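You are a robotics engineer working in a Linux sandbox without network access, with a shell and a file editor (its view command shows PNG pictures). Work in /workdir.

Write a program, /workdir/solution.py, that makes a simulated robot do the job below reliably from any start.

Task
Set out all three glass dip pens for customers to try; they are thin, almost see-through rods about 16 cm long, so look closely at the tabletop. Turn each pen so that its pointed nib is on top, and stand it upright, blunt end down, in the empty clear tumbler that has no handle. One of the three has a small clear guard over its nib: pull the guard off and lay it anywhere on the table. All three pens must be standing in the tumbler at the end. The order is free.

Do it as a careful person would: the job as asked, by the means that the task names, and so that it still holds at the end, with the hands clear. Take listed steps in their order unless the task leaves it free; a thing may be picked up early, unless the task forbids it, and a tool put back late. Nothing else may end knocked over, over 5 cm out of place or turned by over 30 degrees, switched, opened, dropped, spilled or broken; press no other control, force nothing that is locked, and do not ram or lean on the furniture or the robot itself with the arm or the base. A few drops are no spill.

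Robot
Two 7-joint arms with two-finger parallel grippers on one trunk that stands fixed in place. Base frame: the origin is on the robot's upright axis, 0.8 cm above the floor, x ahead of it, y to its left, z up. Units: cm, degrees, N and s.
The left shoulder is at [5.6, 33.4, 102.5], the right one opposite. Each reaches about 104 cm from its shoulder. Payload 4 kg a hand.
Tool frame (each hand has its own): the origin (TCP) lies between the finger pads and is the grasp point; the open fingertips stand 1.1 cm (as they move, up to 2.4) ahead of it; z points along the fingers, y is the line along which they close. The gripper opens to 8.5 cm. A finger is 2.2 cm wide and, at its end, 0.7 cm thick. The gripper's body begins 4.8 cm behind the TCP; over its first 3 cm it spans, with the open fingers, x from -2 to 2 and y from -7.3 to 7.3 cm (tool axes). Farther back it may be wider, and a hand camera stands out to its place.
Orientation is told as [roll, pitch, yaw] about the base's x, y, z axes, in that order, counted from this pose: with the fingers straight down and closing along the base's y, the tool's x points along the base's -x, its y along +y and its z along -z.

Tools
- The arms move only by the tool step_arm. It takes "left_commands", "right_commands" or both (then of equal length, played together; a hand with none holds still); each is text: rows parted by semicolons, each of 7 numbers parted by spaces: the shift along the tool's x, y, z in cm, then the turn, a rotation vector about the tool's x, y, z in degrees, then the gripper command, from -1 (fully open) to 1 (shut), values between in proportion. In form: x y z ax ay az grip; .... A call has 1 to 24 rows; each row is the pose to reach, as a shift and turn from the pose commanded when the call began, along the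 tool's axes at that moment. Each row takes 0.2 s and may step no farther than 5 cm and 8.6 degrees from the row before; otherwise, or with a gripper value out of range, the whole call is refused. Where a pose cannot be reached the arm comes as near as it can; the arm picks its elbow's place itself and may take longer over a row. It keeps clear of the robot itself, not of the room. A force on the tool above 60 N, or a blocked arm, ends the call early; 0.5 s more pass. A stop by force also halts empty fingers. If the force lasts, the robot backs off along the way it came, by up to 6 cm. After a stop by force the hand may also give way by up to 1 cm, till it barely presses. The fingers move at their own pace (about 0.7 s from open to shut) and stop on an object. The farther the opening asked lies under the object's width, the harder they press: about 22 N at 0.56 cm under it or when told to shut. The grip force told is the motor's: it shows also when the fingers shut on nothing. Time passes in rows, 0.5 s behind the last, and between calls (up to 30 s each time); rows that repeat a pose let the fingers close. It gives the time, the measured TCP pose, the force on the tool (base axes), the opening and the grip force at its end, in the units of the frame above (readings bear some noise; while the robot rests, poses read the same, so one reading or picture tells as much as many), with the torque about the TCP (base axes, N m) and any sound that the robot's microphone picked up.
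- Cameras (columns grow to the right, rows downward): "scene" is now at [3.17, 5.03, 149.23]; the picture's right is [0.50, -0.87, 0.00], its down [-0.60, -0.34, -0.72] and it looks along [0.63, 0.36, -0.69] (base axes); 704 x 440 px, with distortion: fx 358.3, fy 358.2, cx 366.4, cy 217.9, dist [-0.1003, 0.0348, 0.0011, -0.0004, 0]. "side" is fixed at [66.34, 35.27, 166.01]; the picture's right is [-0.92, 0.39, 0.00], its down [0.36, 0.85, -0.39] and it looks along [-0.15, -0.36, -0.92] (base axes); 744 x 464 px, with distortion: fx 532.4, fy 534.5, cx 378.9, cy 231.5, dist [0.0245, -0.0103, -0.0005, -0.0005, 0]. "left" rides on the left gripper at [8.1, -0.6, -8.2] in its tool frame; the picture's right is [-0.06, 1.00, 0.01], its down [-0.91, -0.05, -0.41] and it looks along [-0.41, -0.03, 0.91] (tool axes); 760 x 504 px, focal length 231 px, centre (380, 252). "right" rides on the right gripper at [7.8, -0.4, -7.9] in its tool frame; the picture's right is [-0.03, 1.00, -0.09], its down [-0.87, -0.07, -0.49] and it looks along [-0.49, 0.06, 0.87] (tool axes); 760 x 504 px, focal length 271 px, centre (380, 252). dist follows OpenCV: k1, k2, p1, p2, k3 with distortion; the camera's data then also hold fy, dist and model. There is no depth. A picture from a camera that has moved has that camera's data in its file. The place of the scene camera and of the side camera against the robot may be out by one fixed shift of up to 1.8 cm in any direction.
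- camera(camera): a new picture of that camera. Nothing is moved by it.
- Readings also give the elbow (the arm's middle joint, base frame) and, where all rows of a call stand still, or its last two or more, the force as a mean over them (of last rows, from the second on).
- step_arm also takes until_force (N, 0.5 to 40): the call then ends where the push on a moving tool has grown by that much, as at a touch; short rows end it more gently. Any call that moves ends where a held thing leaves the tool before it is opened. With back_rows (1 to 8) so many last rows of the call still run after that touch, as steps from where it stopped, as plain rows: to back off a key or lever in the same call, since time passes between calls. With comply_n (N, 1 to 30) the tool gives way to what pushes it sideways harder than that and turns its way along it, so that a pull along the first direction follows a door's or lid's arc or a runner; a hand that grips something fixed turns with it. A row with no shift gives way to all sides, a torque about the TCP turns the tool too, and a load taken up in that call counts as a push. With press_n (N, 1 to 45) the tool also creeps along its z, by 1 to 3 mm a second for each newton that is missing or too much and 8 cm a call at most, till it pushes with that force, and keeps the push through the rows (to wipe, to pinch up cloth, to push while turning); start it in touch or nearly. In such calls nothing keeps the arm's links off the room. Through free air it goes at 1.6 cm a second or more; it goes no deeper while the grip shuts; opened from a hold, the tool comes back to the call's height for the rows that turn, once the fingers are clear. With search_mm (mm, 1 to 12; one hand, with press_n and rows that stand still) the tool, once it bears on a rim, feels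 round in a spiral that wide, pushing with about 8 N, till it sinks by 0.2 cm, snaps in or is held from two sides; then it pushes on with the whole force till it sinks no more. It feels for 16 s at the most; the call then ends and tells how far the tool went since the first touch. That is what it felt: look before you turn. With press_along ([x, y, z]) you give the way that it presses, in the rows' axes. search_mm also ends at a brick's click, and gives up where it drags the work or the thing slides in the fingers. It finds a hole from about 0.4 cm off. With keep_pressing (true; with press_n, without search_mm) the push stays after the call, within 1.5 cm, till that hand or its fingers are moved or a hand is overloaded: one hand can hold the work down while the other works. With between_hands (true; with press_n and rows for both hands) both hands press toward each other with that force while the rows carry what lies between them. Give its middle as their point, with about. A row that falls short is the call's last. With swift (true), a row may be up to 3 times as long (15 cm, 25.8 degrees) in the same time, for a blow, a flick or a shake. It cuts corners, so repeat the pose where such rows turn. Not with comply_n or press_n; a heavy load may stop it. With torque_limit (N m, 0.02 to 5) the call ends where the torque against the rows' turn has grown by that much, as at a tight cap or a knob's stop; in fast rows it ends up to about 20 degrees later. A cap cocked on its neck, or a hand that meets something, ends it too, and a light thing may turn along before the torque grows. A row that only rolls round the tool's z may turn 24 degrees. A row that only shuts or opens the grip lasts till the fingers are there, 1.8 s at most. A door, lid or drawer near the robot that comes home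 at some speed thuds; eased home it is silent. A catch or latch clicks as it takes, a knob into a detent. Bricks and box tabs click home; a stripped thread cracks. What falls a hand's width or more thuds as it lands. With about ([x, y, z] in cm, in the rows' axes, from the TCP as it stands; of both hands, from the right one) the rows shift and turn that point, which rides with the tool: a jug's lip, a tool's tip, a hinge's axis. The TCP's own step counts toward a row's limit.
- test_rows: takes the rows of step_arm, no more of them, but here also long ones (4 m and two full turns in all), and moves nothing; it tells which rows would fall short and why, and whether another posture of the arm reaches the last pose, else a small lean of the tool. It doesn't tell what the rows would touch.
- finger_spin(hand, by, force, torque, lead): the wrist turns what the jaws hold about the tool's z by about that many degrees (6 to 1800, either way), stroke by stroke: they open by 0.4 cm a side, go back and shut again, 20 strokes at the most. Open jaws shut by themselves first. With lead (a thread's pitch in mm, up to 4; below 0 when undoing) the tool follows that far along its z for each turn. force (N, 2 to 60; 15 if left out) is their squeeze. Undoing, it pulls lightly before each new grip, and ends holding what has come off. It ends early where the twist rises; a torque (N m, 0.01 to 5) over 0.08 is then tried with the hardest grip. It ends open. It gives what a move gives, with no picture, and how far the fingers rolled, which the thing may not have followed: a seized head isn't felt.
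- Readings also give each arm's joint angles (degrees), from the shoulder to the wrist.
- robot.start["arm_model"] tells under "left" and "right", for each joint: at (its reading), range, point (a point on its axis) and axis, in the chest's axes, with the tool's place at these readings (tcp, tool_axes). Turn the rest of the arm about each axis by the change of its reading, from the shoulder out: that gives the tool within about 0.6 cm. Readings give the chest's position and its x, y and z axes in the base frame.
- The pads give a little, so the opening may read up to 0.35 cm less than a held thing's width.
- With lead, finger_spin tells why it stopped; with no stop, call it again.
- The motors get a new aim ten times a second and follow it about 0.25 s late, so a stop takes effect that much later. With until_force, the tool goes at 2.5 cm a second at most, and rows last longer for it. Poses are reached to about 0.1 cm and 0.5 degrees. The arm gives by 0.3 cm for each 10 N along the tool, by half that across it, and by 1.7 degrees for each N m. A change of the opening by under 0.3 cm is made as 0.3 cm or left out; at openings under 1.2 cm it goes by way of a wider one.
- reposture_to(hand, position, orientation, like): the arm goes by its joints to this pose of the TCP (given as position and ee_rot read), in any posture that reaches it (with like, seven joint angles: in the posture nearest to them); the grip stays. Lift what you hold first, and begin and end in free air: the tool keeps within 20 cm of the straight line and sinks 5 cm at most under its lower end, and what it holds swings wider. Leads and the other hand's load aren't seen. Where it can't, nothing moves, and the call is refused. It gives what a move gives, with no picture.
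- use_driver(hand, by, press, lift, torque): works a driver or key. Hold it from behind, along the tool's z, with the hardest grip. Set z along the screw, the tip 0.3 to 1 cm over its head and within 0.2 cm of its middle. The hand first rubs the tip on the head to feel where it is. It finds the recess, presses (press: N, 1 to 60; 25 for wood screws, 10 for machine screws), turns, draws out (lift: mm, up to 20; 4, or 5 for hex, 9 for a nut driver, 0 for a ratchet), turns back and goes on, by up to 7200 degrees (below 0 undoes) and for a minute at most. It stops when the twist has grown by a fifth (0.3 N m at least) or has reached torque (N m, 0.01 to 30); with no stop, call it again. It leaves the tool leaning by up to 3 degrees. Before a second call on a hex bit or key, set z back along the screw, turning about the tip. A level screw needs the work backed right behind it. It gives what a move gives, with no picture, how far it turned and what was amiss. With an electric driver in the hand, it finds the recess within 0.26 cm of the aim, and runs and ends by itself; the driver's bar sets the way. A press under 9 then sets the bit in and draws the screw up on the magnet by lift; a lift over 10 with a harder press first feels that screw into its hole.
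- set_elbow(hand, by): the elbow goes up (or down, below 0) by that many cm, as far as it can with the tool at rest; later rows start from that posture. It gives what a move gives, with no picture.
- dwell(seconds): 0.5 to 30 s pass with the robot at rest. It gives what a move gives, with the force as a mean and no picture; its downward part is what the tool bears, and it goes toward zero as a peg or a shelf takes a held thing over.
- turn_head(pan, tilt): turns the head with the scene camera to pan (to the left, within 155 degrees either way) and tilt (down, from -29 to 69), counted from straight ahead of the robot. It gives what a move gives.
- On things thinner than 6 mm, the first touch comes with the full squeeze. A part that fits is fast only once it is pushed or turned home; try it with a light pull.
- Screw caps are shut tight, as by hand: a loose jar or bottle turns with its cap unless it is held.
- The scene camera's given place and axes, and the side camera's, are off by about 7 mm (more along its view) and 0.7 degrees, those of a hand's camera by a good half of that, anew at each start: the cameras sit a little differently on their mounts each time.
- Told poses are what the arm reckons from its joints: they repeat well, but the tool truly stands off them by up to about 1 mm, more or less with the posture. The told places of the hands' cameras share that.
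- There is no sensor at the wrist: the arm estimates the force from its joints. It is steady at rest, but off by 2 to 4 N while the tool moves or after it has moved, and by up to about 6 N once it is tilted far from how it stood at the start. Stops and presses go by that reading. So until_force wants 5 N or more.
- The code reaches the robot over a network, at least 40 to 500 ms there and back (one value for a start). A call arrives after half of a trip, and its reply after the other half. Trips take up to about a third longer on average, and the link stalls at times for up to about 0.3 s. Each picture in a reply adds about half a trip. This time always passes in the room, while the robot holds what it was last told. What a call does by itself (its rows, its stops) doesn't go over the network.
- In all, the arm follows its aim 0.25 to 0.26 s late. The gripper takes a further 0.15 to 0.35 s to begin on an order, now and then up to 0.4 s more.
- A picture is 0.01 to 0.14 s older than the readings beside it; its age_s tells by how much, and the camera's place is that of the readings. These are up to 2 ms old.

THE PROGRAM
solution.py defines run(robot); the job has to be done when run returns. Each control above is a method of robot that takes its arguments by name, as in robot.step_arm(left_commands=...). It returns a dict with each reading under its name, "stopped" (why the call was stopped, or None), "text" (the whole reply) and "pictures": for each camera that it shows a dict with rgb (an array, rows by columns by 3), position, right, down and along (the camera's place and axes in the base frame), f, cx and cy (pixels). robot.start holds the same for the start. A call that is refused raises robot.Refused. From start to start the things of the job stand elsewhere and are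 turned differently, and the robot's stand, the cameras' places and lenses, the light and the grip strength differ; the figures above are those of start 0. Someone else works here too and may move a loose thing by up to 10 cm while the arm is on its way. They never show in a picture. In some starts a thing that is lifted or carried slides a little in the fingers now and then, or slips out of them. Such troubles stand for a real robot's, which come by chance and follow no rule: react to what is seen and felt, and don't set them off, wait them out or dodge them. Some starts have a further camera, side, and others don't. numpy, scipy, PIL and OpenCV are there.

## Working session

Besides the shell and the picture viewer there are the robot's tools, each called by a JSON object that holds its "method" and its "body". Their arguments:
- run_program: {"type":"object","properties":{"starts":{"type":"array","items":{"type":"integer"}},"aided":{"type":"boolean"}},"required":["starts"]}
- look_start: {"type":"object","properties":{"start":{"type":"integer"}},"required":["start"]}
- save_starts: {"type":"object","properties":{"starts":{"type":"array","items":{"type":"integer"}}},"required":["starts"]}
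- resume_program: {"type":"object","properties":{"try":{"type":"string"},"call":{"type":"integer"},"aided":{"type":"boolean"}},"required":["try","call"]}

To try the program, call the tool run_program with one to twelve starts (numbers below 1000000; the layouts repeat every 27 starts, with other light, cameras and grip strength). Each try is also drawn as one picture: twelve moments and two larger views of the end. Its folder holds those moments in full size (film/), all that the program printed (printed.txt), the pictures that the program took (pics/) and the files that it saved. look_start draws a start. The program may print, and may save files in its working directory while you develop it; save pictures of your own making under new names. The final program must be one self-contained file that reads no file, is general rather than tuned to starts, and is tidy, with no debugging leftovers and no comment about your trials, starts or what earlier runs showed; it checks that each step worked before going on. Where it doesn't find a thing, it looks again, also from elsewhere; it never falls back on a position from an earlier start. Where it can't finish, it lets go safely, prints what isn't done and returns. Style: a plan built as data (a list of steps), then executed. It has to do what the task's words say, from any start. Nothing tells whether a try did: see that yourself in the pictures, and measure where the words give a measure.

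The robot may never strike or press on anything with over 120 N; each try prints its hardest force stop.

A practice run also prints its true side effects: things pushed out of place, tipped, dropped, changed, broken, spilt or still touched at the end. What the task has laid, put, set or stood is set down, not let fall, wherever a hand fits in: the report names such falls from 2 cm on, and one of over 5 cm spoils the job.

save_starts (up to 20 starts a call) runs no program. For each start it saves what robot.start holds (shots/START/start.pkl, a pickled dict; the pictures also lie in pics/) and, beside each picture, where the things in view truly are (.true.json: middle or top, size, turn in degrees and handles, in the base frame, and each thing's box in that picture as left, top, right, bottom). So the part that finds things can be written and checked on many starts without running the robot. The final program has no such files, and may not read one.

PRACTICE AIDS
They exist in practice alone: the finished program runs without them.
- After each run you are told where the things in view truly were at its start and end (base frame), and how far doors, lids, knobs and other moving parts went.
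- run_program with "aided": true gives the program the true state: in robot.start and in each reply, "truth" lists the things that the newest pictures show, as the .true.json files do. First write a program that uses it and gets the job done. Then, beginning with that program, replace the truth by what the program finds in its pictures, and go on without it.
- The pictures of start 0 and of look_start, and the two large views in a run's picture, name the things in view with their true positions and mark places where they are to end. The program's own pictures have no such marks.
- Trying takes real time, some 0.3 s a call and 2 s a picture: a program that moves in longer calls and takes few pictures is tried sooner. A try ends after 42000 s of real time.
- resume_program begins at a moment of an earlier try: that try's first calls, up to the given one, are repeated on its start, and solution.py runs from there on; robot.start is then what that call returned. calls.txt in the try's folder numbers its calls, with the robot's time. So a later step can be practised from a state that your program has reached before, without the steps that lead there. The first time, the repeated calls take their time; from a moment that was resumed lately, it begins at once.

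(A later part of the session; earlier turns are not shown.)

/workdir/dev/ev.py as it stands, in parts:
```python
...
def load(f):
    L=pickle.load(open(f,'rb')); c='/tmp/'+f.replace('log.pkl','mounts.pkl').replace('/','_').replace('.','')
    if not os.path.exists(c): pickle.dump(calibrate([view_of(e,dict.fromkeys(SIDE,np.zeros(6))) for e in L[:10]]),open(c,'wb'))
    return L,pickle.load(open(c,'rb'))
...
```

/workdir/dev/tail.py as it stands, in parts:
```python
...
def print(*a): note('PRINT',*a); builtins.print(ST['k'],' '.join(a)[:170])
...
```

{"method": "run_program", "body": {"starts": [55,56,57,58,59,62], "aided": true}}

```text
start 55: the program ran to its end; ended at 523 s after 285 calls; force stops 0; side effects: none; picture: runs/018_start55/film.png
truly, at the start (base frame, cm): glass pen middle [69.2, 11.1, 81.1], turned 173.0 degrees; rinse glass middle [73.7, -35.2, 84.9], turned 50.0 degrees; glass pen middle [65.2, 11.6, 81.1], turned 173.0 degrees; glass pen middle [73.2, 10.7, 81.1], turned 173.0 degrees
truly, at the end (base frame, cm): glass pen middle [72.9, -37.0, 88.3], turned 154.0 degrees; rinse glass middle [73.7, -35.2, 84.9], turned 50.0 degrees; glass pen middle [73.6, -32.2, 89.6], turned -88.0 degrees; glass pen middle [71.9, -34.2, 88.3], turned -126.0 degrees; pen box middle [82.3, 30.2, 82.4], turned -97.0 degrees; pen box middle [83.0, 34.7, 82.4], turned -97.0 degrees; pen box lid middle [82.3, 30.2, 81.7], turned -97.0 degrees; pen box lid middle [83.0, 34.7, 81.7], turned -97.0 degrees; pen box middle [83.8, 39.1, 82.4], turned -97.0 degrees; nib guard middle [70.0, -9.8, 81.2], turned -180.0 degrees; pen box lid middle [83.8, 39.1, 81.7], turned -97.0 degrees; pen box middle [83.8, 43.9, 82.4], turned -97.0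 degrees; pen box lid middle [83.8, 43.9, 81.7], turned -97.0 degrees; price card middle [72.4, 64.9, 83.6], turned -93.0 degrees; maple letter set middle [80.9, 56.6, 82.7], turned -98.0 degrees; pen box middle [84.9, 48.9, 82.4], turned -101.0 degrees
truly, parts that move: ink pad lid turns from 0 (shut) to 120 (open) degrees: -0 at the start, -0 to -0 on the way, -0 at the end; parcel scale tare button slides from 0 (shut) to 2 (open) mm: -0 at the start, -0 to -0 on the way, -0 at the end; top stock unit drawer slides from 0 (shut) to 515 (open) mm: 0 at the start, 0 to 0 on the way, 0 at the end; second stock unit drawer slides from 0 (shut) to 515 (open) mm: 0 at the start, 0 to 0 on the way, 0 at the end; print key slides from 0 (shut) to 3 (open) mm: -0 at the start, -0 to -0 on the way, -0 at the end; printer power switch slides from 0 (shut) to 10 (open) mm: 0 at the start, 0 to 0 on the way, 0 at the end; bath start key slides from 0 (shut) to 3 (open) mm: -0 at the start, -0 to -0 on the way, -0 at the end; bath timer dial turns from 0 (shut) to 180 (open) degrees: 0 at the start, 0 to 0 on the way, 0 at the end
42 FAULT examine its nib
46 Could not examine its nib: the guarded pen slipped out of the left hand.
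155 FAULT stand it
206 Could not stand it in the tumbler: the right hand fell 4.4 cm short.
208 Could not stand it in the tumbler: the right hand fell 4.0 cm short.
285 All three pens stand in the tumbler.

start 56: the program ran to its end; ended at 362 s after 219 calls; force stops 0; side effects: none; picture: runs/018_start56/film.png
truly, at the start (base frame, cm): glass pen middle [65.0, 25.0, 80.3], turned -174.0 degrees; rinse glass middle [66.0, -19.2, 84.1], turned 101.0 degrees; glass pen middle [61.0, 24.6, 80.3], turned -174.0 degrees; glass pen middle [68.9, 25.4, 80.3], turned -174.0 degrees; nib guard middle [65.7, 17.7, 80.5], turned -174.0 degrees
truly, at the end (base frame, cm): glass pen middle [64.6, -20.7, 87.4], turned 139.0 degrees; rinse glass middle [66.0, -19.1, 84.1], turned 101.0 degrees; glass pen middle [67.1, -21.0, 87.5], turned -133.0 degrees; glass pen middle [64.8, -17.1, 87.7], turned -157.0 degrees; nib guard middle [65.6, 19.2, 80.3], turned 178.0 degrees; pen box middle [73.6, 46.5, 81.6], turned -84.0 degrees; pen box lid middle [73.6, 46.5, 80.9], turned -84.0 degrees; pen box middle [73.2, 51.0, 81.6], turned -84.0 degrees; pen box lid middle [73.2, 51.0, 80.9], turned -84.0 degrees; pen box middle [73.1, 55.5, 81.6], turned -84.0 degrees; pen box lid middle [73.1, 55.5, 80.9], turned -84.0 degrees; pen box middle [72.0, 60.2, 81.6], turned -84.0 degrees; pen box lid middle [72.0, 60.2, 80.9], turned -84.0 degrees; price card middle [84.4, 58.8, 88.3], turned -84.0 degrees; pen box middle [71.9, 65.3, 81.6], turned -88.0 degrees; ink bottle cap middle [91.9, 50.8, 94.5], turned -74.0 degrees
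truly, parts that move: ink pad lid turns from 0 (shut) to 120 (open) degrees: -0 at the start, -0 to -0 on the way, -0 at the end; parcel scale tare button slides from 0 (shut) to 2 (open) mm: -0 at the start, -0 to -0 on the way, -0 at the end; top stock unit drawer slides from 0 (shut) to 515 (open) mm: 0 at the start, 0 to 0 on the way, 0 at the end; second stock unit drawer slides from 0 (shut) to 515 (open) mm: 0 at the start, 0 to 0 on the way, 0 at the end; bath timer dial turns from 0 (shut) to 180 (open) degrees: 0 at the start, 0 to 0 on the way, 0 at the end
49 FAULT lay down
53 Could not lay down the guard: the guard slipped out of the right hand.
104 FAULT examine its nib
219 All three pens stand in the tumbler.
219 Not done: the guard fell from the hand.

start 57: the program ran to its end; ended at 465 s after 219 calls; force stops 0; side effects: none; picture: runs/018_start57/film.png
truly, at the start (base frame, cm): glass pen middle [67.0, 23.7, 80.3], turned -177.0 degrees; rinse glass middle [66.7, 7.1, 84.1], turned -156.0 degrees; glass pen middle [63.1, 23.5, 80.3], turned -177.0 degrees; glass pen middle [71.0, 24.0, 80.3], turned -177.0 degrees; nib guard middle [67.5, 16.5, 80.5], turned -177.0 degrees
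truly, at the end (base frame, cm): glass pen middle [68.2, 5.4, 87.6], turned -106.0 degrees; rinse glass middle [66.7, 7.1, 84.1], turned -156.0 degrees; glass pen middle [64.8, 6.1, 87.5], turned -66.0 degrees; glass pen middle [65.6, 8.8, 87.5], turned -84.0 degrees; pen box middle [76.6, 44.8, 81.6], turned -87.0 degrees; pen box lid middle [76.6, 44.8, 80.9], turned -87.0 degrees; pen box middle [76.5, 49.3, 81.6], turned -87.0 degrees; pen box lid middle [76.5, 49.3, 80.9], turned -87.0 degrees; pen box middle [76.6, 53.8, 81.6], turned -87.0 degrees; pen box lid middle [76.6, 53.8, 80.9], turned -87.0 degrees; pen box middle [75.8, 58.5, 81.6], turned -87.0 degrees; pen box lid middle [75.8, 58.5, 80.9], turned -87.0 degrees; nib guard middle [73.9, -9.6, 80.4], turned -180.0 degrees
truly, parts that move: ink pad lid turns from 0 (shut) to 120 (open) degrees: -0 at the start, -0 to -0 on the way, -0 at the end; parcel scale tare button slides from 0 (shut) to 2 (open) mm: -0 at the start, -0 to -0 on the way, -0 at the end; top stock unit drawer slides from 0 (shut) to 515 (open) mm: 0 at the start, 0 to 0 on the way, 0 at the end; second stock unit drawer slides from 0 (shut) to 515 (open) mm: 0 at the start, 0 to 0 on the way, 0 at the end; bath start key slides from 0 (shut) to 3 (open) mm: -0 at the start, -0 to -0 on the way, -0 at the end; bath timer dial turns from 0 (shut) to 180 (open) degrees: 0 at the start, 0 to 0 on the way, 0 at the end
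24 FAULT pick up
29 Could not pick up a pen: a pen is no longer where it was.
138 FAULT stand it
147 Could not stand it in the tumbler: the pen slipped out of the right hand.
219 All three pens stand in the tumbler.

start 58: the program ran to its end; ended at 429 s after 229 calls; force stops 0; side effects: none; picture: runs/018_start58/film.png
truly, at the start (base frame, cm): glass pen middle [66.1, 23.5, 80.4], turned -175.0 degrees; rinse glass middle [66.8, -0.1, 84.2], turned 164.0 degrees; glass pen middle [62.1, 23.1, 80.4], turned -175.0 degrees; glass pen middle [70.0, 23.8, 80.4], turned -175.0 degrees
truly, at the end (base frame, cm): glass pen middle [74.0, -0.9, 87.6], turned -174.0 degrees; rinse glass middle [74.7, 1.0, 84.2], turned 164.0 degrees; glass pen middle [73.2, 2.7, 87.7], turned -108.0 degrees; glass pen middle [72.6, 1.4, 87.6], turned -138.0 degrees; pen box middle [75.0, 44.8, 81.7], turned -85.0 degrees; pen box lid middle [75.0, 44.8, 81.0], turned -85.0 degrees; pen box middle [74.8, 49.3, 81.7], turned -85.0 degrees; pen box lid middle [74.8, 49.3, 81.0], turned -85.0 degrees; pen box middle [74.7, 53.8, 81.7], turned -85.0 degrees; pen box lid middle [74.7, 53.8, 81.0], turned -85.0 degrees; pen box middle [73.7, 58.5, 81.7], turned -85.0 degrees; pen box lid middle [73.7, 58.5, 81.0], turned -85.0 degrees; nib guard middle [74.1, -9.8, 80.5], turned -180.0 degrees; pen box middle [73.7, 63.6, 81.7], turned -89.0 degrees; price card middle [86.1, 56.9, 88.4], turned -85.0 degrees; pen box lid middle [73.7, 63.6, 81.0], turned -89.0 degrees
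truly, parts that move: ink pad lid turns from 0 (shut) to 120 (open) degrees: -0 at the start, -0 to -0 on the way, -0 at the end; top stock unit drawer slides from 0 (shut) to 515 (open) mm: 0 at the start, 0 to 0 on the way, 0 at the end; parcel scale tare button slides from 0 (shut) to 2 (open) mm: -0 at the start, -0 to -0 on the way, -0 at the end; second stock unit drawer slides from 0 (shut) to 515 (open) mm: 0 at the start, 0 to 0 on the way, 0 at the end; cupboard door turns from 0 (shut) to 108 (open) degrees: 0 at the start, 0 to 0 on the way, 0 at the end; bath timer dial turns from 0 (shut) to 180 (open) degrees: 0 at the start, 0 to 0 on the way, 0 at the end; bath start key slides from 0 (shut) to 3 (open) mm: -0 at the start, -0 to -0 on the way, -0 at the end
63 FAULT stand it
69 Could not stand it in the tumbler: the pen slipped out of the right hand.
229 All three pens stand in the tumbler.

start 59: the program ran to its end; ended at 395 s after 194 calls; force stops 0; side effects: none; picture: runs/018_start59/film.png
truly, at the start (base frame, cm): glass pen middle [64.3, 14.6, 80.0], turned 180.0 degrees; rinse glass middle [61.7, -32.3, 83.8], turned 81.0 degrees; glass pen middle [60.3, 14.6, 80.0], turned 180.0 degrees; glass pen middle [68.3, 14.6, 80.0], turned 180.0 degrees
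truly, at the end (base frame, cm): glass pen middle [61.1, -34.3, 87.2], turned 180.0 degrees; rinse glass middle [61.7, -32.3, 83.8], turned 81.0 degrees; glass pen middle [63.7, -32.3, 87.2], turned -122.0 degrees; glass pen middle [63.3, -29.8, 88.5], turned -118.0 degrees; pen box middle [74.8, 39.5, 81.3], turned -90.0 degrees; pen box middle [75.2, 35.1, 81.3], turned -90.0 degrees; pen box lid middle [74.8, 39.5, 80.6], turned -90.0 degrees; pen box lid middle [75.2, 35.1, 80.6], turned -90.0 degrees; pen box middle [75.6, 44.1, 81.3], turned -90.0 degrees; pen box lid middle [75.6, 44.1, 80.6], turned -90.0 degrees; pen box middle [75.1, 48.8, 81.3], turned -90.0 degrees; nib guard middle [66.0, -13.7, 80.1], turned -180.0 degrees; pen box lid middle [75.1, 48.8, 80.6], turned -90.0 degrees; pen box middle [75.6, 53.9, 81.3], turned -94.0 degrees; pen box lid middle [75.6, 53.9, 80.6], turned -94.0 degrees; maple letter set middle [70.8, 61.1, 81.6], turned -91.0 degrees
truly, parts that move: ink pad lid turns from 0 (shut) to 120 (open) degrees: -0 at the start, -0 to -0 on the way, -0 at the end; parcel scale tare button slides from 0 (shut) to 2 (open) mm: -0 at the start, -0 to -0 on the way, -0 at the end; top stock unit drawer slides from 0 (shut) to 515 (open) mm: 0 at the start, 0 to 0 on the way, 0 at the end; second stock unit drawer slides from 0 (shut) to 515 (open) mm: 0 at the start, 0 to 0 on the way, 0 at the end; print key slides from 0 (shut) to 3 (open) mm: -0 at the start, -0 to -0 on the way, -0 at the end; printer power switch slides from 0 (shut) to 10 (open) mm: 0 at the start, 0 to 0 on the way, 0 at the end
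24 FAULT pick up
115 FAULT stand it
126 Could not stand it in the tumbler: the left hand fell 2.1 cm short.
194 All three pens stand in the tumbler.

start 62: the program ran to its end; ended at 407 s after 234 calls; force stops 0; side effects: none; picture: runs/018_start62/film.png
truly, at the start (base frame, cm): glass pen middle [60.2, 19.1, 80.3], turned -173.0 degrees; rinse glass middle [74.3, -14.8, 84.1], turned 139.0 degrees; glass pen middle [56.2, 18.7, 80.3], turned -173.0 degrees; glass pen middle [64.2, 19.6, 80.3], turned -173.0 degrees; nib guard middle [61.1, 11.9, 80.5], turned -173.0 degrees
truly, at the end (base frame, cm): glass pen middle [73.3, -16.6, 87.5], turned 179.0 degrees; rinse glass middle [74.3, -14.8, 84.1], turned 139.0 degrees; glass pen middle [74.3, -11.8, 88.9], turned -87.0 degrees; glass pen middle [72.3, -14.2, 87.5], turned -158.0 degrees; pen box middle [69.1, 40.6, 81.6], turned -82.0 degrees; pen box middle [68.1, 45.3, 81.6], turned -83.0 degrees; pen box lid middle [69.1, 40.6, 80.9], turned -82.0 degrees; pen box lid middle [68.1, 45.3, 80.9], turned -83.0 degrees; pen box middle [67.9, 49.8, 81.6], turned -83.0 degrees; pen box lid middle [67.9, 49.8, 80.9], turned -83.0 degrees; pen box middle [66.8, 54.4, 81.6], turned -83.0 degrees; pen box lid middle [66.8, 54.4, 80.9], turned -83.0 degrees; price card middle [79.2, 53.2, 88.3], turned -83.0 degrees; pen box middle [66.6, 59.5, 81.6], turned -87.0 degrees; ink bottle cap middle [86.8, 45.4, 94.5], turned -73.0 degrees; ink bottle cap middle [85.2, 51.3, 94.5], turned -55.0 degrees
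truly, parts that move: ink pad lid turns from 0 (shut) to 120 (open) degrees: -0 at the start, -0 to -0 on the way, -0 at the end; top stock unit drawer slides from 0 (shut) to 515 (open) mm: 0 at the start, 0 to 0 on the way, 0 at the end; parcel scale tare button slides from 0 (shut) to 2 (open) mm: -0 at the start, -0 to -0 on the way, -0 at the end; second stock unit drawer slides from 0 (shut) to 515 (open) mm: 0 at the start, 0 to 0 on the way, 0 at the end; bath start key slides from 0 (shut) to 3 (open) mm: -0 at the start, -0 to -0 on the way, -0 at the end; printer power switch slides from 0 (shut) to 10 (open) mm: 0 at the start, 0 to 0 on the way, 0 at the end; bath timer dial turns from 0 (shut) to 180 (open) degrees: 0 at the start, 0 to 0 on the way, 0 at the end; cupboard door turns from 0 (shut) to 108 (open) degrees: 0 at the start, 0 to 0 on the way, 0 at the end
62 FAULT stand it
155 FAULT stand it
161 Could not stand it in the tumbler: the pen slipped out of the right hand.
234 All three pens stand in the tumbler.
```

```bash
cd /workdir && head -12 runs/018_start58/out.txt | cut -c1-200; grep -h -B4 "out of reach" runs/018_start5[59]/out.txt | cut -c1-260; python - <<'EOF'
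import pickle
L=pickle.load(open('/workdir/runs/018_start58/log.pkl','rb')); last=None
for e in L:
    g=[t['centre'] for t in e['truth'] or [] if t['name']=='rinse glass']
    if g and g[0]!=last: print(e['k'],e['tag'],g,e['read']['left_position'],e['read']['right_position'],'prev',last and prev); last=g[0]
    prev=(e['k'],g,e['read']['left_position'],e['read']['right_position'])
EOF
grep -h "held right\|feel right.*pad [19][0-9.]*[0-9] butt" runs/018_start*/out.txt | cut -c1-150 | grep -v "pad 0\|pad -0"
```

```text
0 0 look over the table
24 34.7   rim [66.78 -0.06 88.4 ] [ 0. -0.  0.] [array([-0.02,  0.04, -0.  ])]
24 34.7 survey 80.0 [(array([70.04, 23.94, 80.43]), 'p', 0.69), (array([62.11, 23.23, 80.43]), 'p', 0.64), (array([66.11, 23.27, 80.44]), 'g', 0.67)] 0
24 34.7 pick up a pen
28 47.7   close guarded pen 0.76 [-0.07 -0.04  0.  ] ERR [-0.09  0.03  0.03] tilt 88/88
32 51.4   close guarded pen 0.66 [ 0.02 -0.03  0.  ] ERR [-0.07  0.01  0.03] tilt 88/88
35 57.9   feel left True pad 0.2 None
36 59.3   take left 0.48 [-0.2, -1.4, 0.2] [-1.2, 0.1, -0.9]
37 60.9 hold it out
39 62.0   meet [66.   29.41  6.84] [-46.31  -0.    90.  ]
42 65.4 examine its nib
45 69.7     fit pen 13.27 0.62
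199 345.2 hand the pen over
202 353.3   take right 1.0 [1.0, -1.4, -1.7] [0.4, -0.6, 1.8]
204 356.3 stand it in the tumbler
205 359.8   ins az0 l6 foot [1.5 0. ] back -150
206 365.8   ! ['right hand out of reach, approached as far as the arm can: row 22 (row 22: joint 7 at its end (1 is at the shoulder); short by 0.5 cm and 1.0 degrees)']
206 365.8 PRINT Could not stand it in the tumbler: the right hand fell 4.4 cm short.
207 366.9   ins az0 l6 foot [1.5 0. ] back -150
208 367.9   ! ['right hand out of reach, approached as far as the arm can: row 1 (row 1: joint 7 at its end (1 is at the shoulder); short by 1.3 cm and 4.0 degrees)']
--
121 233.6   rim [ 61.58 -32.27  88.12] [-7.02  6.14  0.01] [array([-0.12,  0.02,  0.12])]
121 233.6     fit pen 6.74 0.45
121 233.6   held right pen 0.45 dbutt [-0.03  0.07  0.02] dnib [ 0.01 -0.02 -0.01] ERR [-0.17 -0.08  0.05] tilt 13/12
123 242.2   ins az0 l17 foot [0. 0.] back 150
126 251.3   ! ['left hand out of reach, approached as far as the arm can: row 3 (row 3: the arm would meet the other arm; short by 1.9 cm and 2.0 degrees)']
4 look over the table [[66.8, -0.1, 84.2]] [57.95, 28.06, 111.93] [47.98, -23.98, 112.01] prev None
57 lay down the guard [[74.7, 1.0, 84.2]] [66.02, 29.4, 87.05] [55.32, 18.58, 85.89] prev (45, [[66.8, -0.1, 84.2]], [66.02, 29.43, 87.05], [60.84, 13.63, 93.88])
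116 190.5   held right pen 0.65 dbutt [-0.08 -0.07  0.12] dnib [0.08 0.03 0.02] ERR [-0.07 -0.26  0.3 ] tilt 17/15
120 201.3   feel right True pad 10.9 butt 1.56
160 273.5   held right pen 0.64 dbutt [-1.95 -0.04  1.61] dnib [ 0.59  0.01 -0.27] ERR [ 0.15 -0.12 -0.47] tilt 5/6
165 287.1   held right pen 0.67 dbutt [-0.03 -0.11 -0.12] dnib [-0.07  0.03 -0.1 ] ERR [ 0.2  -0.17 -0.33] tilt 13/12
169 298.7   feel right True pad 11.01 butt 0.90
271 489.4   held right pen 0.41 dbutt [-0.21  0.2   0.1 ] dnib [-0.01 -0.08 -0.02] ERR [0.07 0.08 0.46] tilt 8/9
275 500.3   feel right True pad 11.12 butt 1.66
117 185.4   held right pen 0.69 dbutt [ 0.27 -0.1  -0.17] dnib [ 0.04  0.04 -0.02] ERR [0.06 0.04 0.13] tilt 25/24
121 195.7   feel right True pad 10.38 butt 1.48
161 259.2   held right pen 0.69 dbutt [-0.44 -0.17  0.24] dnib [ 0.04  0.06 -0.05] ERR [ 0.28 -0.26  0.29] tilt 11/13
165 269.5   feel right True pad 11.08 butt 1.53
205 333.9   held right pen 0.57 dbutt [ 0.46 -0.34 -0.32] dnib [-0.04  0.13  0.01] ERR [-0.19  0.21  0.33] tilt 4/6
209 344.2   feel right True pad 11.2 butt 1.57
99 207.8   held right pen 0.57 dbutt [ 0.17  0.17 -0.04] dnib [ 0.05 -0.06  0.04] ERR [ 0.06 -0.09  0.21] tilt 18/18
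103 221.2   feel right True pad 10.88 butt 1.47
143 300.4   held right pen 0.56 dbutt [-0.32  0.1   0.13] dnib [ 0.08 -0.04 -0.11] ERR [0.   0.01 0.38] tilt 11/11
205 427.9   held right pen 0.71 dbutt [-0.27  0.2   0.17] dnib [-0.04 -0.08  0.03] ERR [-0.03  0.08  0.43] tilt 12/12
209 440.8   feel right True pad 11.06 butt 1.59
127 228.7   held right pen 0.77 dbutt [-0.16 -0.    0.13] dnib [ 0.08 -0.   -0.01] ERR [-0.03 -0.18  0.35] tilt 17/17
131 240.5   feel right True pad 10.82 butt 1.45
171 311.6   held right pen 0.63 dbutt [-0.14  0.2   0.16] dnib [ 0.1  -0.07  0.02] ERR [ 0.03 -0.01  0.25] tilt 15/15
175 323.6   feel right True pad 10.85 butt 1.37
215 395.5   held right pen 0.48 dbutt [ 0.24  0.27 -0.18] dnib [-0.07 -0.1   0.02] ERR [-0.1   0.08  0.41] tilt 4/5
219 407.4   feel right True pad 11.07 butt 1.55
75 140.6   held right pen 0.72 dbutt [-0.62  0.03  0.35] dnib [ 0.47 -0.01 -0.27] ERR [-0.05  0.06  0.34] tilt 19/20
79 152.1   feel right True pad 10.63 butt 1.61
121 233.6   held right pen 0.45 dbutt [-0.03  0.07  0.02] dnib [ 0.01 -0.02 -0.01] ERR [-0.17 -0.08  0.05] tilt 13/12
133 266.6   held right pen 0.53 dbutt [0.02 0.   0.13] dnib [0.22 0.   0.01] ERR [-0.28 -0.05 -0.07] tilt 16/17
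137 279.0   feel right True pad 10.65 butt 1.13
179 358.4   held right pen 0.51 dbutt [ 0.07  0.17 -0.04] dnib [ 0.19 -0.06 -0.11] ERR [-0.26 -0.01  0.31] tilt 9/9
183 370.4   feel right True pad 11.17 butt 1.56
67 108.4   held right pen 0.8 dbutt [-0.07  0.1   0.19] dnib [ 0.05 -0.04  0.11] ERR [-0.04 -0.02  0.11] tilt 23/24
72 120.9   held right pen 0.73 dbutt [-0.02  0.07 -0.06] dnib [-0.1  -0.03 -0.01] ERR [-0.04  0.02  0.14] tilt 18/18
76 131.6   feel right True pad 10.98 butt 1.56
116 196.1   held right pen 0.52 dbutt [ 0.24  0.07 -0.15] dnib [-0.22 -0.02  0.15] ERR [-0.17  0.17  0.27] tilt 12/14
120 207.2   feel right True pad 10.81 butt 1.38
220 375.1   held right pen 0.55 dbutt [ 0.09  0.31 -0.06] dnib [-0.06 -0.11  0.05] ERR [-0.05  0.01  0.26] tilt 4/5
224 386.0   feel right True pad 11.19 butt 1.49
```

```bash
cd /workdir; wc -l dev/s*.py; cat dev/build.sh; cat dev/s1_geo.py; cat dev/s3_move.py
```

```text
  198 dev/s1_geo.py
  349 dev/s2_see.py
  162 dev/s3_move.py
  285 dev/s4_world.py
  326 dev/s5_job.py
   14 dev/show.py
 1334 total
#!/bin/bash
cd /workdir/dev; cat s[0-9]_*.py "$@" > ../solution.py; python -m py_compile ../solution.py && wc -l ../solution.py
"""Stand three glass dip pens, nib up, in the tumbler, and take the nib guard off.

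The left hand picks a pen up and holds it out. The right hand pulls the guard off, if
there is one, and lays it down; then it takes the pen by its bulb and stands it in the
tumbler. All things are found with the hand cameras. Units: cm, degrees, N.
"""
from copy import copy
from dataclasses import dataclass, replace
from itertools import combinations, product

import cv2
import numpy as np
from numpy.linalg import norm
from scipy import ndimage, optimize
from scipy.spatial.distance import cdist
from scipy.spatial.transform import Rotation

AHEAD, LEFT, UP = np.eye(3)

# The robot.
SIDE = {"left": 1, "right": -1}
OTHER = {"left": "right", "right": "left"}
FINGERS_DOWN = np.diag([-1.0, 1.0, -1.0])
SHOULDER = {hand: np.array([6.0, 33.0 * side, 102.5]) for hand, side in SIDE.items()}
UPPER_ARM, FOREARM, WRIST_TO_TCP = 42.1, 31.4, 31.0
LEAST_REACH, REACH = 30.0, UPPER_ARM + FOREARM - 1.3
EYE = np.array([8.0, 0.0, -8.0])
PAD_TIP, PAD_HALF_WIDTH = 2.4, 1.1
FULL_OPENING, OPEN, SHUT = 8.5, 2.5, 0.0

# The things. Places on a pen are counted from its blunt end, the butt; an outline
# gives the radius at such places.
PEN_COUNT = 3
PEN_LENGTH, BULB, GUARD_START, GUARD_END = 15.8, 11.3, 14.2, 16.4
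SHAFT = [(0, 0.17), (9, 0.42), (11.1, 0.55), (12.2, 0.4), (13.7, 0.45)]
OUTLINE = {"pen": np.array(SHAFT + [(14.5, 0.35), (PEN_LENGTH, 0.0)]),
           "guarded pen": np.array(SHAFT + [(GUARD_END, 0.42)]),
           "guard": np.array([(GUARD_START, 0.43), (GUARD_END, 0.43)])}
LYING_BUTT_HEIGHT, LYING_SLOPE = 0.17, 0.033
RIM_RADIUS, RIM_HEIGHT, TUMBLER_DEPTH = 3.38, 8.4, 7.2


# ---------------------------------------------------------------- geometry

def unit(vector):
    return vector / (norm(vector, axis=-1, keepdims=True) + 1e-12)


def turn(rotation_vector):
    return Rotation.from_rotvec(rotation_vector, degrees=True).as_matrix()


def angle_between(first, second):
    return np.degrees(np.arccos(np.clip(unit(first) @ unit(second), -1, 1)))


def heading(degrees):
    """The level unit vector (or vectors) at this bearing."""
    angle = np.radians(degrees)
    return np.stack([np.cos(angle), np.sin(angle), 0 * angle], -1)


def bearing(vector):
    return np.degrees(np.arctan2(vector[1], vector[0]))


def circle(radius, step):
    return radius * heading(np.arange(0, 360, step))


def attitude(yaw, tilt=0.0, roll=0.0):
    """Tool axes; with tilt above 0 the fingers point toward the camera's side."""
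    return Rotation.from_euler("xyz", [roll, tilt, yaw], degrees=True).as_matrix() @ FINGERS_DOWN


def frame(axis, back):
    """Axes with x along a rod and z as near to `back` as can be."""
    side = unit(np.cross(back, axis))
    return np.column_stack([axis, side, np.cross(axis, side)])


@dataclass(eq=False)
class Pose:
    place: np.ndarray
    axes: np.ndarray

    @classmethod
    def putting(cls, tool_point, place, axes):
        """The pose with these axes that puts a point of the tool at a place."""
        return cls(place - axes @ tool_point, axes)

    def carry(self, points):
        return self.place + points @ self.axes.T

    def inverse(self):
        return Pose(-self.place @ self.axes, self.axes.T)

    def shifted(self, shift):
        return Pose(self.place + shift, self.axes)


@dataclass(eq=False)
class Rod:
    """A pen, a guarded pen or the guard alone, and how well pictures bear it out."""
    butt: np.ndarray
    axis: np.ndarray
    kind: str = "pen"
    evidence: float = 0.0
    match: float = 0.0

    def at(self, along):
        return self.butt + np.multiply.outer(along, self.axis)

    def along(self, point):
        return (point - self.butt) @ self.axis

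    def middle(self):
        return self.at(OUTLINE[self.kind][[0, -1], 0].mean())

    def carried(self, pose):
        return replace(self, butt=pose.carry(self.butt), axis=pose.axes @ self.axis)

    def balls(self):
        outline = OUTLINE[self.kind]
        along = np.linspace(outline[0, 0], outline[-1, 0], 28)
        return as_balls(self.at(along), np.interp(along, *outline.T).clip(0.25))


def lying_pen(middle, yaw, table_height):
    axis = unit(heading(yaw) + UP * LYING_SLOPE)
    butt = middle[:2] - axis[:2] * PEN_LENGTH / 2
    return Rod(np.append(butt, table_height + LYING_BUTT_HEIGHT), axis)


def holding(load, rod, back):
    """The pose that brings a load (in the tool frame) to `rod`, the hand toward `back`."""
    axes = frame(rod.axis, back) @ frame(load.axis, -UP).T
    return Pose.putting(load.butt, rod.butt, axes)


def lowest_pad_corner(pose):
    corners = np.array([[PAD_HALF_WIDTH, 0, PAD_TIP], [-PAD_HALF_WIDTH, 0, PAD_TIP]])
    return pose.carry(corners)[:, 2].min()


def gripper_balls(opening):
    """Balls (x, y, z, radius) in the tool frame that cover the fingers and their links."""
    h = opening / 2
    quarter = [(0.55, h + 0.35, 1.8, 0.75), (0.55, h + 0.5, 0.5, 0.85), (0, h + 0.8, -1.0, 1.4),
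               (0.9, h + 1.0, -2.8, 1.3), (0, h + 2.4, -3.0, 1.6), (0, 0.8 * h + 3.4, -4.6, 1.7),
               (0, 0.5 * h + 4.4, -6.4, 1.7), (0, 5.0, -8.3, 1.7), (0, 0.5 * h + 1.3, -5.2, 2.2),
               (0, 2.0, -8.0, 2.8)]
    return np.array(sorted({(x * i, y * j, z, r) for x, y, z, r in quarter
                            for i in (-1, 1) for j in (-1, 1)}))


def hand_balls(opening):
    """The gripper with its camera and the wrist."""
    cameras = [(8.3, 0, -9.2, 2.9), (5, 0, -10, 2.0), (5, 2.5, -16.5, 3.0), (5, -2.5, -16.5, 3.0)]
    wrist = [(0, 0, -z, 4.6) for z in (12.5, 16, 20, 24)] + [(0, 0, -30, 6.5)]
    return np.vstack([gripper_balls(opening), cameras, wrist])


def as_balls(points, radius=0.0):
    return np.column_stack([points, np.broadcast_to(radius, len(points))])


def placed(balls, pose):
    return as_balls(pose.carry(balls[:, :3]), balls[:, 3])


def bottom(balls):
    return np.min(balls[:, 2] - balls[:, 3])


def gaps(balls, others):
    """Each ball's gap to the nearest of the others."""
    distances = cdist(balls[:, :3], others[:, :3]) - others[:, 3]
    return distances.min(1, initial=np.inf) - balls[:, 3]


def balls_of(rods):
    return np.vstack([np.empty((0, 4))] + [rod.balls() for rod in rods])


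def climb(score, start, steps):
    """Pattern search for a maximum; score rates many rows of parameters at once."""
    best = np.array(start, float)
    moves = np.array(list(product((0, -1, 1), repeat=len(best)))) * np.array(steps)
    for scale in (1, 0.5, 0.25, 0.125):
        for _ in range(15):
            choice = np.argmax(score(best + moves * scale))
            best = best + moves[choice] * scale
            if choice == 0:
                break
    return best


# ---------------------------------------------------------------- moving

MOST_ROWS, ROW_LENGTH, ROW_TURN = 24, 2.8, 7.0
EMPTY_WIDTH = 0.15


class Trouble(Exception):
    """A step didn't work."""


def to_angles(hand, axes):
    """Tool axes as a swing (two numbers) and a yaw that keeps off the wrist's end stop."""
    *_, z, w = Rotation.from_matrix(axes @ FINGERS_DOWN).as_quat()
    yaw = SIDE[hand] * ((SIDE[hand] * 2 * np.degrees(np.arctan2(z, w)) + 40) % 360 - 40)
    swing = Rotation.from_matrix(axes @ FINGERS_DOWN @ turn(-yaw * UP)).as_rotvec(degrees=True)
    return np.append(swing[:2], yaw)


def from_angles(angles):
    return turn(angles * [1, 1, 0]) @ turn(angles * UP) @ FINGERS_DOWN


def steps_between(hand, start, goal, length=ROW_LENGTH):
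    """Poses a row apart that follow the start and end at the goal."""
    first, last = to_angles(hand, start.axes), to_angles(hand, goal.axes)
    shift = goal.place - start.place
    count = int(np.ceil(max(norm(shift) / length, norm(last - first) / ROW_TURN) - 1e-3))
    return [Pose(start.place + shift * share, from_angles(first + (last - first) * share))
            for share in np.linspace(0, 1, count + 1)[1:]]


def shoulder_to_wrist(hand, pose):
    return pose.carry(-WRIST_TO_TCP * UP) - SHOULDER[hand]


def elbow_to_wrist(hand, pose):
    """The forearm when the elbow is at its highest."""
    arm = shoulder_to_wrist(hand, pose)
    span = min(max(norm(arm), LEAST_REACH), REACH)
    along = (span ** 2 + FOREARM ** 2 - UPPER_ARM ** 2) / (2 * span)
    return along * unit(arm) - np.sqrt(FOREARM ** 2 - along ** 2) * unit(UP - unit(arm)[2] * unit(arm))


def arm_balls(hand, shape, pose):
    """Balls that cover a hand of this shape at a pose, and its forearm."""
    forearm = pose.carry(-WRIST_TO_TCP * UP) - np.outer((0.25, 0.5, 0.75, 1), elbow_to_wrist(hand, pose))
    return np.vstack([placed(shape, pose), as_balls(forearm, 5.5)])


def reach_to_spare(hand, pose):
    """How far a pose is inside the arm's range; 5 degrees at the wrist count as 1 cm."""
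    span = norm(shoulder_to_wrist(hand, pose))
    forearm = elbow_to_wrist(hand, pose) @ pose.axes
    bend, twist = angle_between(forearm, UP), angle_between(forearm * [1, 1, 0], -AHEAD)
    return min(REACH - span, span - LEAST_REACH, (114 - bend) / 5, (bend - 12) / 5, (twist - 10) / 5)


def into_reach(hand, pose):
    """The pose, drawn level toward the shoulder if it is too far out."""
    arm = shoulder_to_wrist(hand, pose)
    level = arm * [1, 1, 0]
    excess = norm(level) - np.sqrt(max(REACH ** 2 - arm[2] ** 2, 0))
    return pose.shifted(-unit(level) * max(excess, 0))


class Arms:
    """The arms' readings, what each hand holds (in its tool frame), and plain moves."""

    def __init__(self, robot):
        self.robot = robot
        self.readings = dict(robot.start)
        self.opening = dict.fromkeys(SIDE, FULL_OPENING)
        self.load = dict.fromkeys(SIDE)
        self.mounts = dict.fromkeys(SIDE, np.zeros(6))

    def pose(self, hand):
        return Pose(np.array(self.readings[f"{hand}_position"], float),
                    attitude(*self.readings[f"{hand}_ee_rot"][::-1]))

    def width(self, hand):
        return self.readings[f"{hand}_grip_width"]

    def held(self, hand):
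        if self.load[hand] is None:
            raise Trouble(f"the {hand} hand is empty")
        return self.load[hand].carried(self.pose(hand))

    def shape(self, hand):
        """Balls in the tool frame that cover a hand and its load."""
        return np.vstack([hand_balls(self.width(hand)), balls_of(filter(None, [self.load[hand]]))])

    def reposture(self, hand):
        side = SIDE[hand]
        self.readings.update(self.robot.reposture_to(
            hand=hand, position=[48, 24 * side, 112], orientation=[0, 0, 15 * side],
            like=[10, 15, 0, 75, 0, 90, 150]))

    def send(self, hand, poses, **options):
        """One call of step_arm. Tells whether it ended at a touch that was asked for."""
        now = self.pose(hand)
        grip = 1 - 2 * self.opening[hand] / FULL_OPENING
        rows = [[*((pose.place - now.place) @ now.axes),
                 *Rotation.from_matrix(now.axes.T @ pose.axes).as_rotvec(degrees=True), grip]
                for pose in poses]
        commands = "; ".join(" ".join(f"{number:.3f}" for number in row) for row in rows)
        reply = self.robot.step_arm(**{f"{hand}_commands": commands}, **options)
        self.readings.update(reply)
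        for holder, load in self.load.items():
            if load and self.width(holder) < EMPTY_WIDTH:
                self.load[holder] = None
                raise Trouble(f"the {load.kind} slipped out of the {holder} hand")
        if reply["stopped"] and "as was asked" not in reply["stopped"]:
            raise Trouble(reply["stopped"])
        now = self.pose(hand)
        miss = norm(now.carry(10 * np.eye(3)) - poses[-1].carry(10 * np.eye(3)), axis=1).max()
        if miss > 1.0 and not reply["stopped"]:
            raise Trouble(f"the {hand} hand fell {miss:.1f} cm short")
        return bool(reply["stopped"])

    def move(self, hand, *goals, row_length=ROW_LENGTH, **options):
        """Go straight from goal to goal. Tells whether a touch ended the move."""
        path = [self.pose(hand)]
        for goal in goals:
            path += steps_between(hand, path[-1], goal, row_length)
        path = path[1:] + path[-1:]
        return any(self.send(hand, path[first:first + MOST_ROWS], **options)
                   for first in range(0, len(path), MOST_ROWS))

    def shift(self, hand, shift, **options):
        return self.move(hand, self.pose(hand).shifted(shift), **options)

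    def feel(self, hand, shift):
        """Creep on until something is touched, and ease off it."""
        touched = self.shift(hand, shift, row_length=0.15, until_force=5.5)
        if touched:
            self.shift(hand, -0.12 * unit(shift))
        return touched

    def grip(self, hand, opening):
        self.opening[hand] = opening
        self.send(hand, [self.pose(hand)])

    def take(self, hand, rod):
        """Shut on a rod, which the pads centre between them."""
        self.grip(hand, SHUT)
        if self.width(hand) < EMPTY_WIDTH:
            raise Trouble(f"the {hand} hand missed the {rod.kind}")
        load = rod.carried(self.pose(hand).inverse())
        self.load[hand] = Rod(load.butt * [1, 0, 1], unit(load.axis * [1, 0, 1]), rod.kind)

    def release(self, hand, opening=OPEN):
        self.load[hand] = None
        self.grip(hand, opening)

    def view(self, hand):
        """A new view from a hand's camera, with the hands blanked out."""
        other = OTHER[hand]
        view = View(self.robot.camera(camera=hand)["pictures"][hand], hand).corrected(self.mounts)
        return view.without_balls(np.vstack([placed(gripper_balls(self.width(hand)), self.pose(hand)),
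                                             placed(hand_balls(self.width(other)), self.pose(other))]))
```

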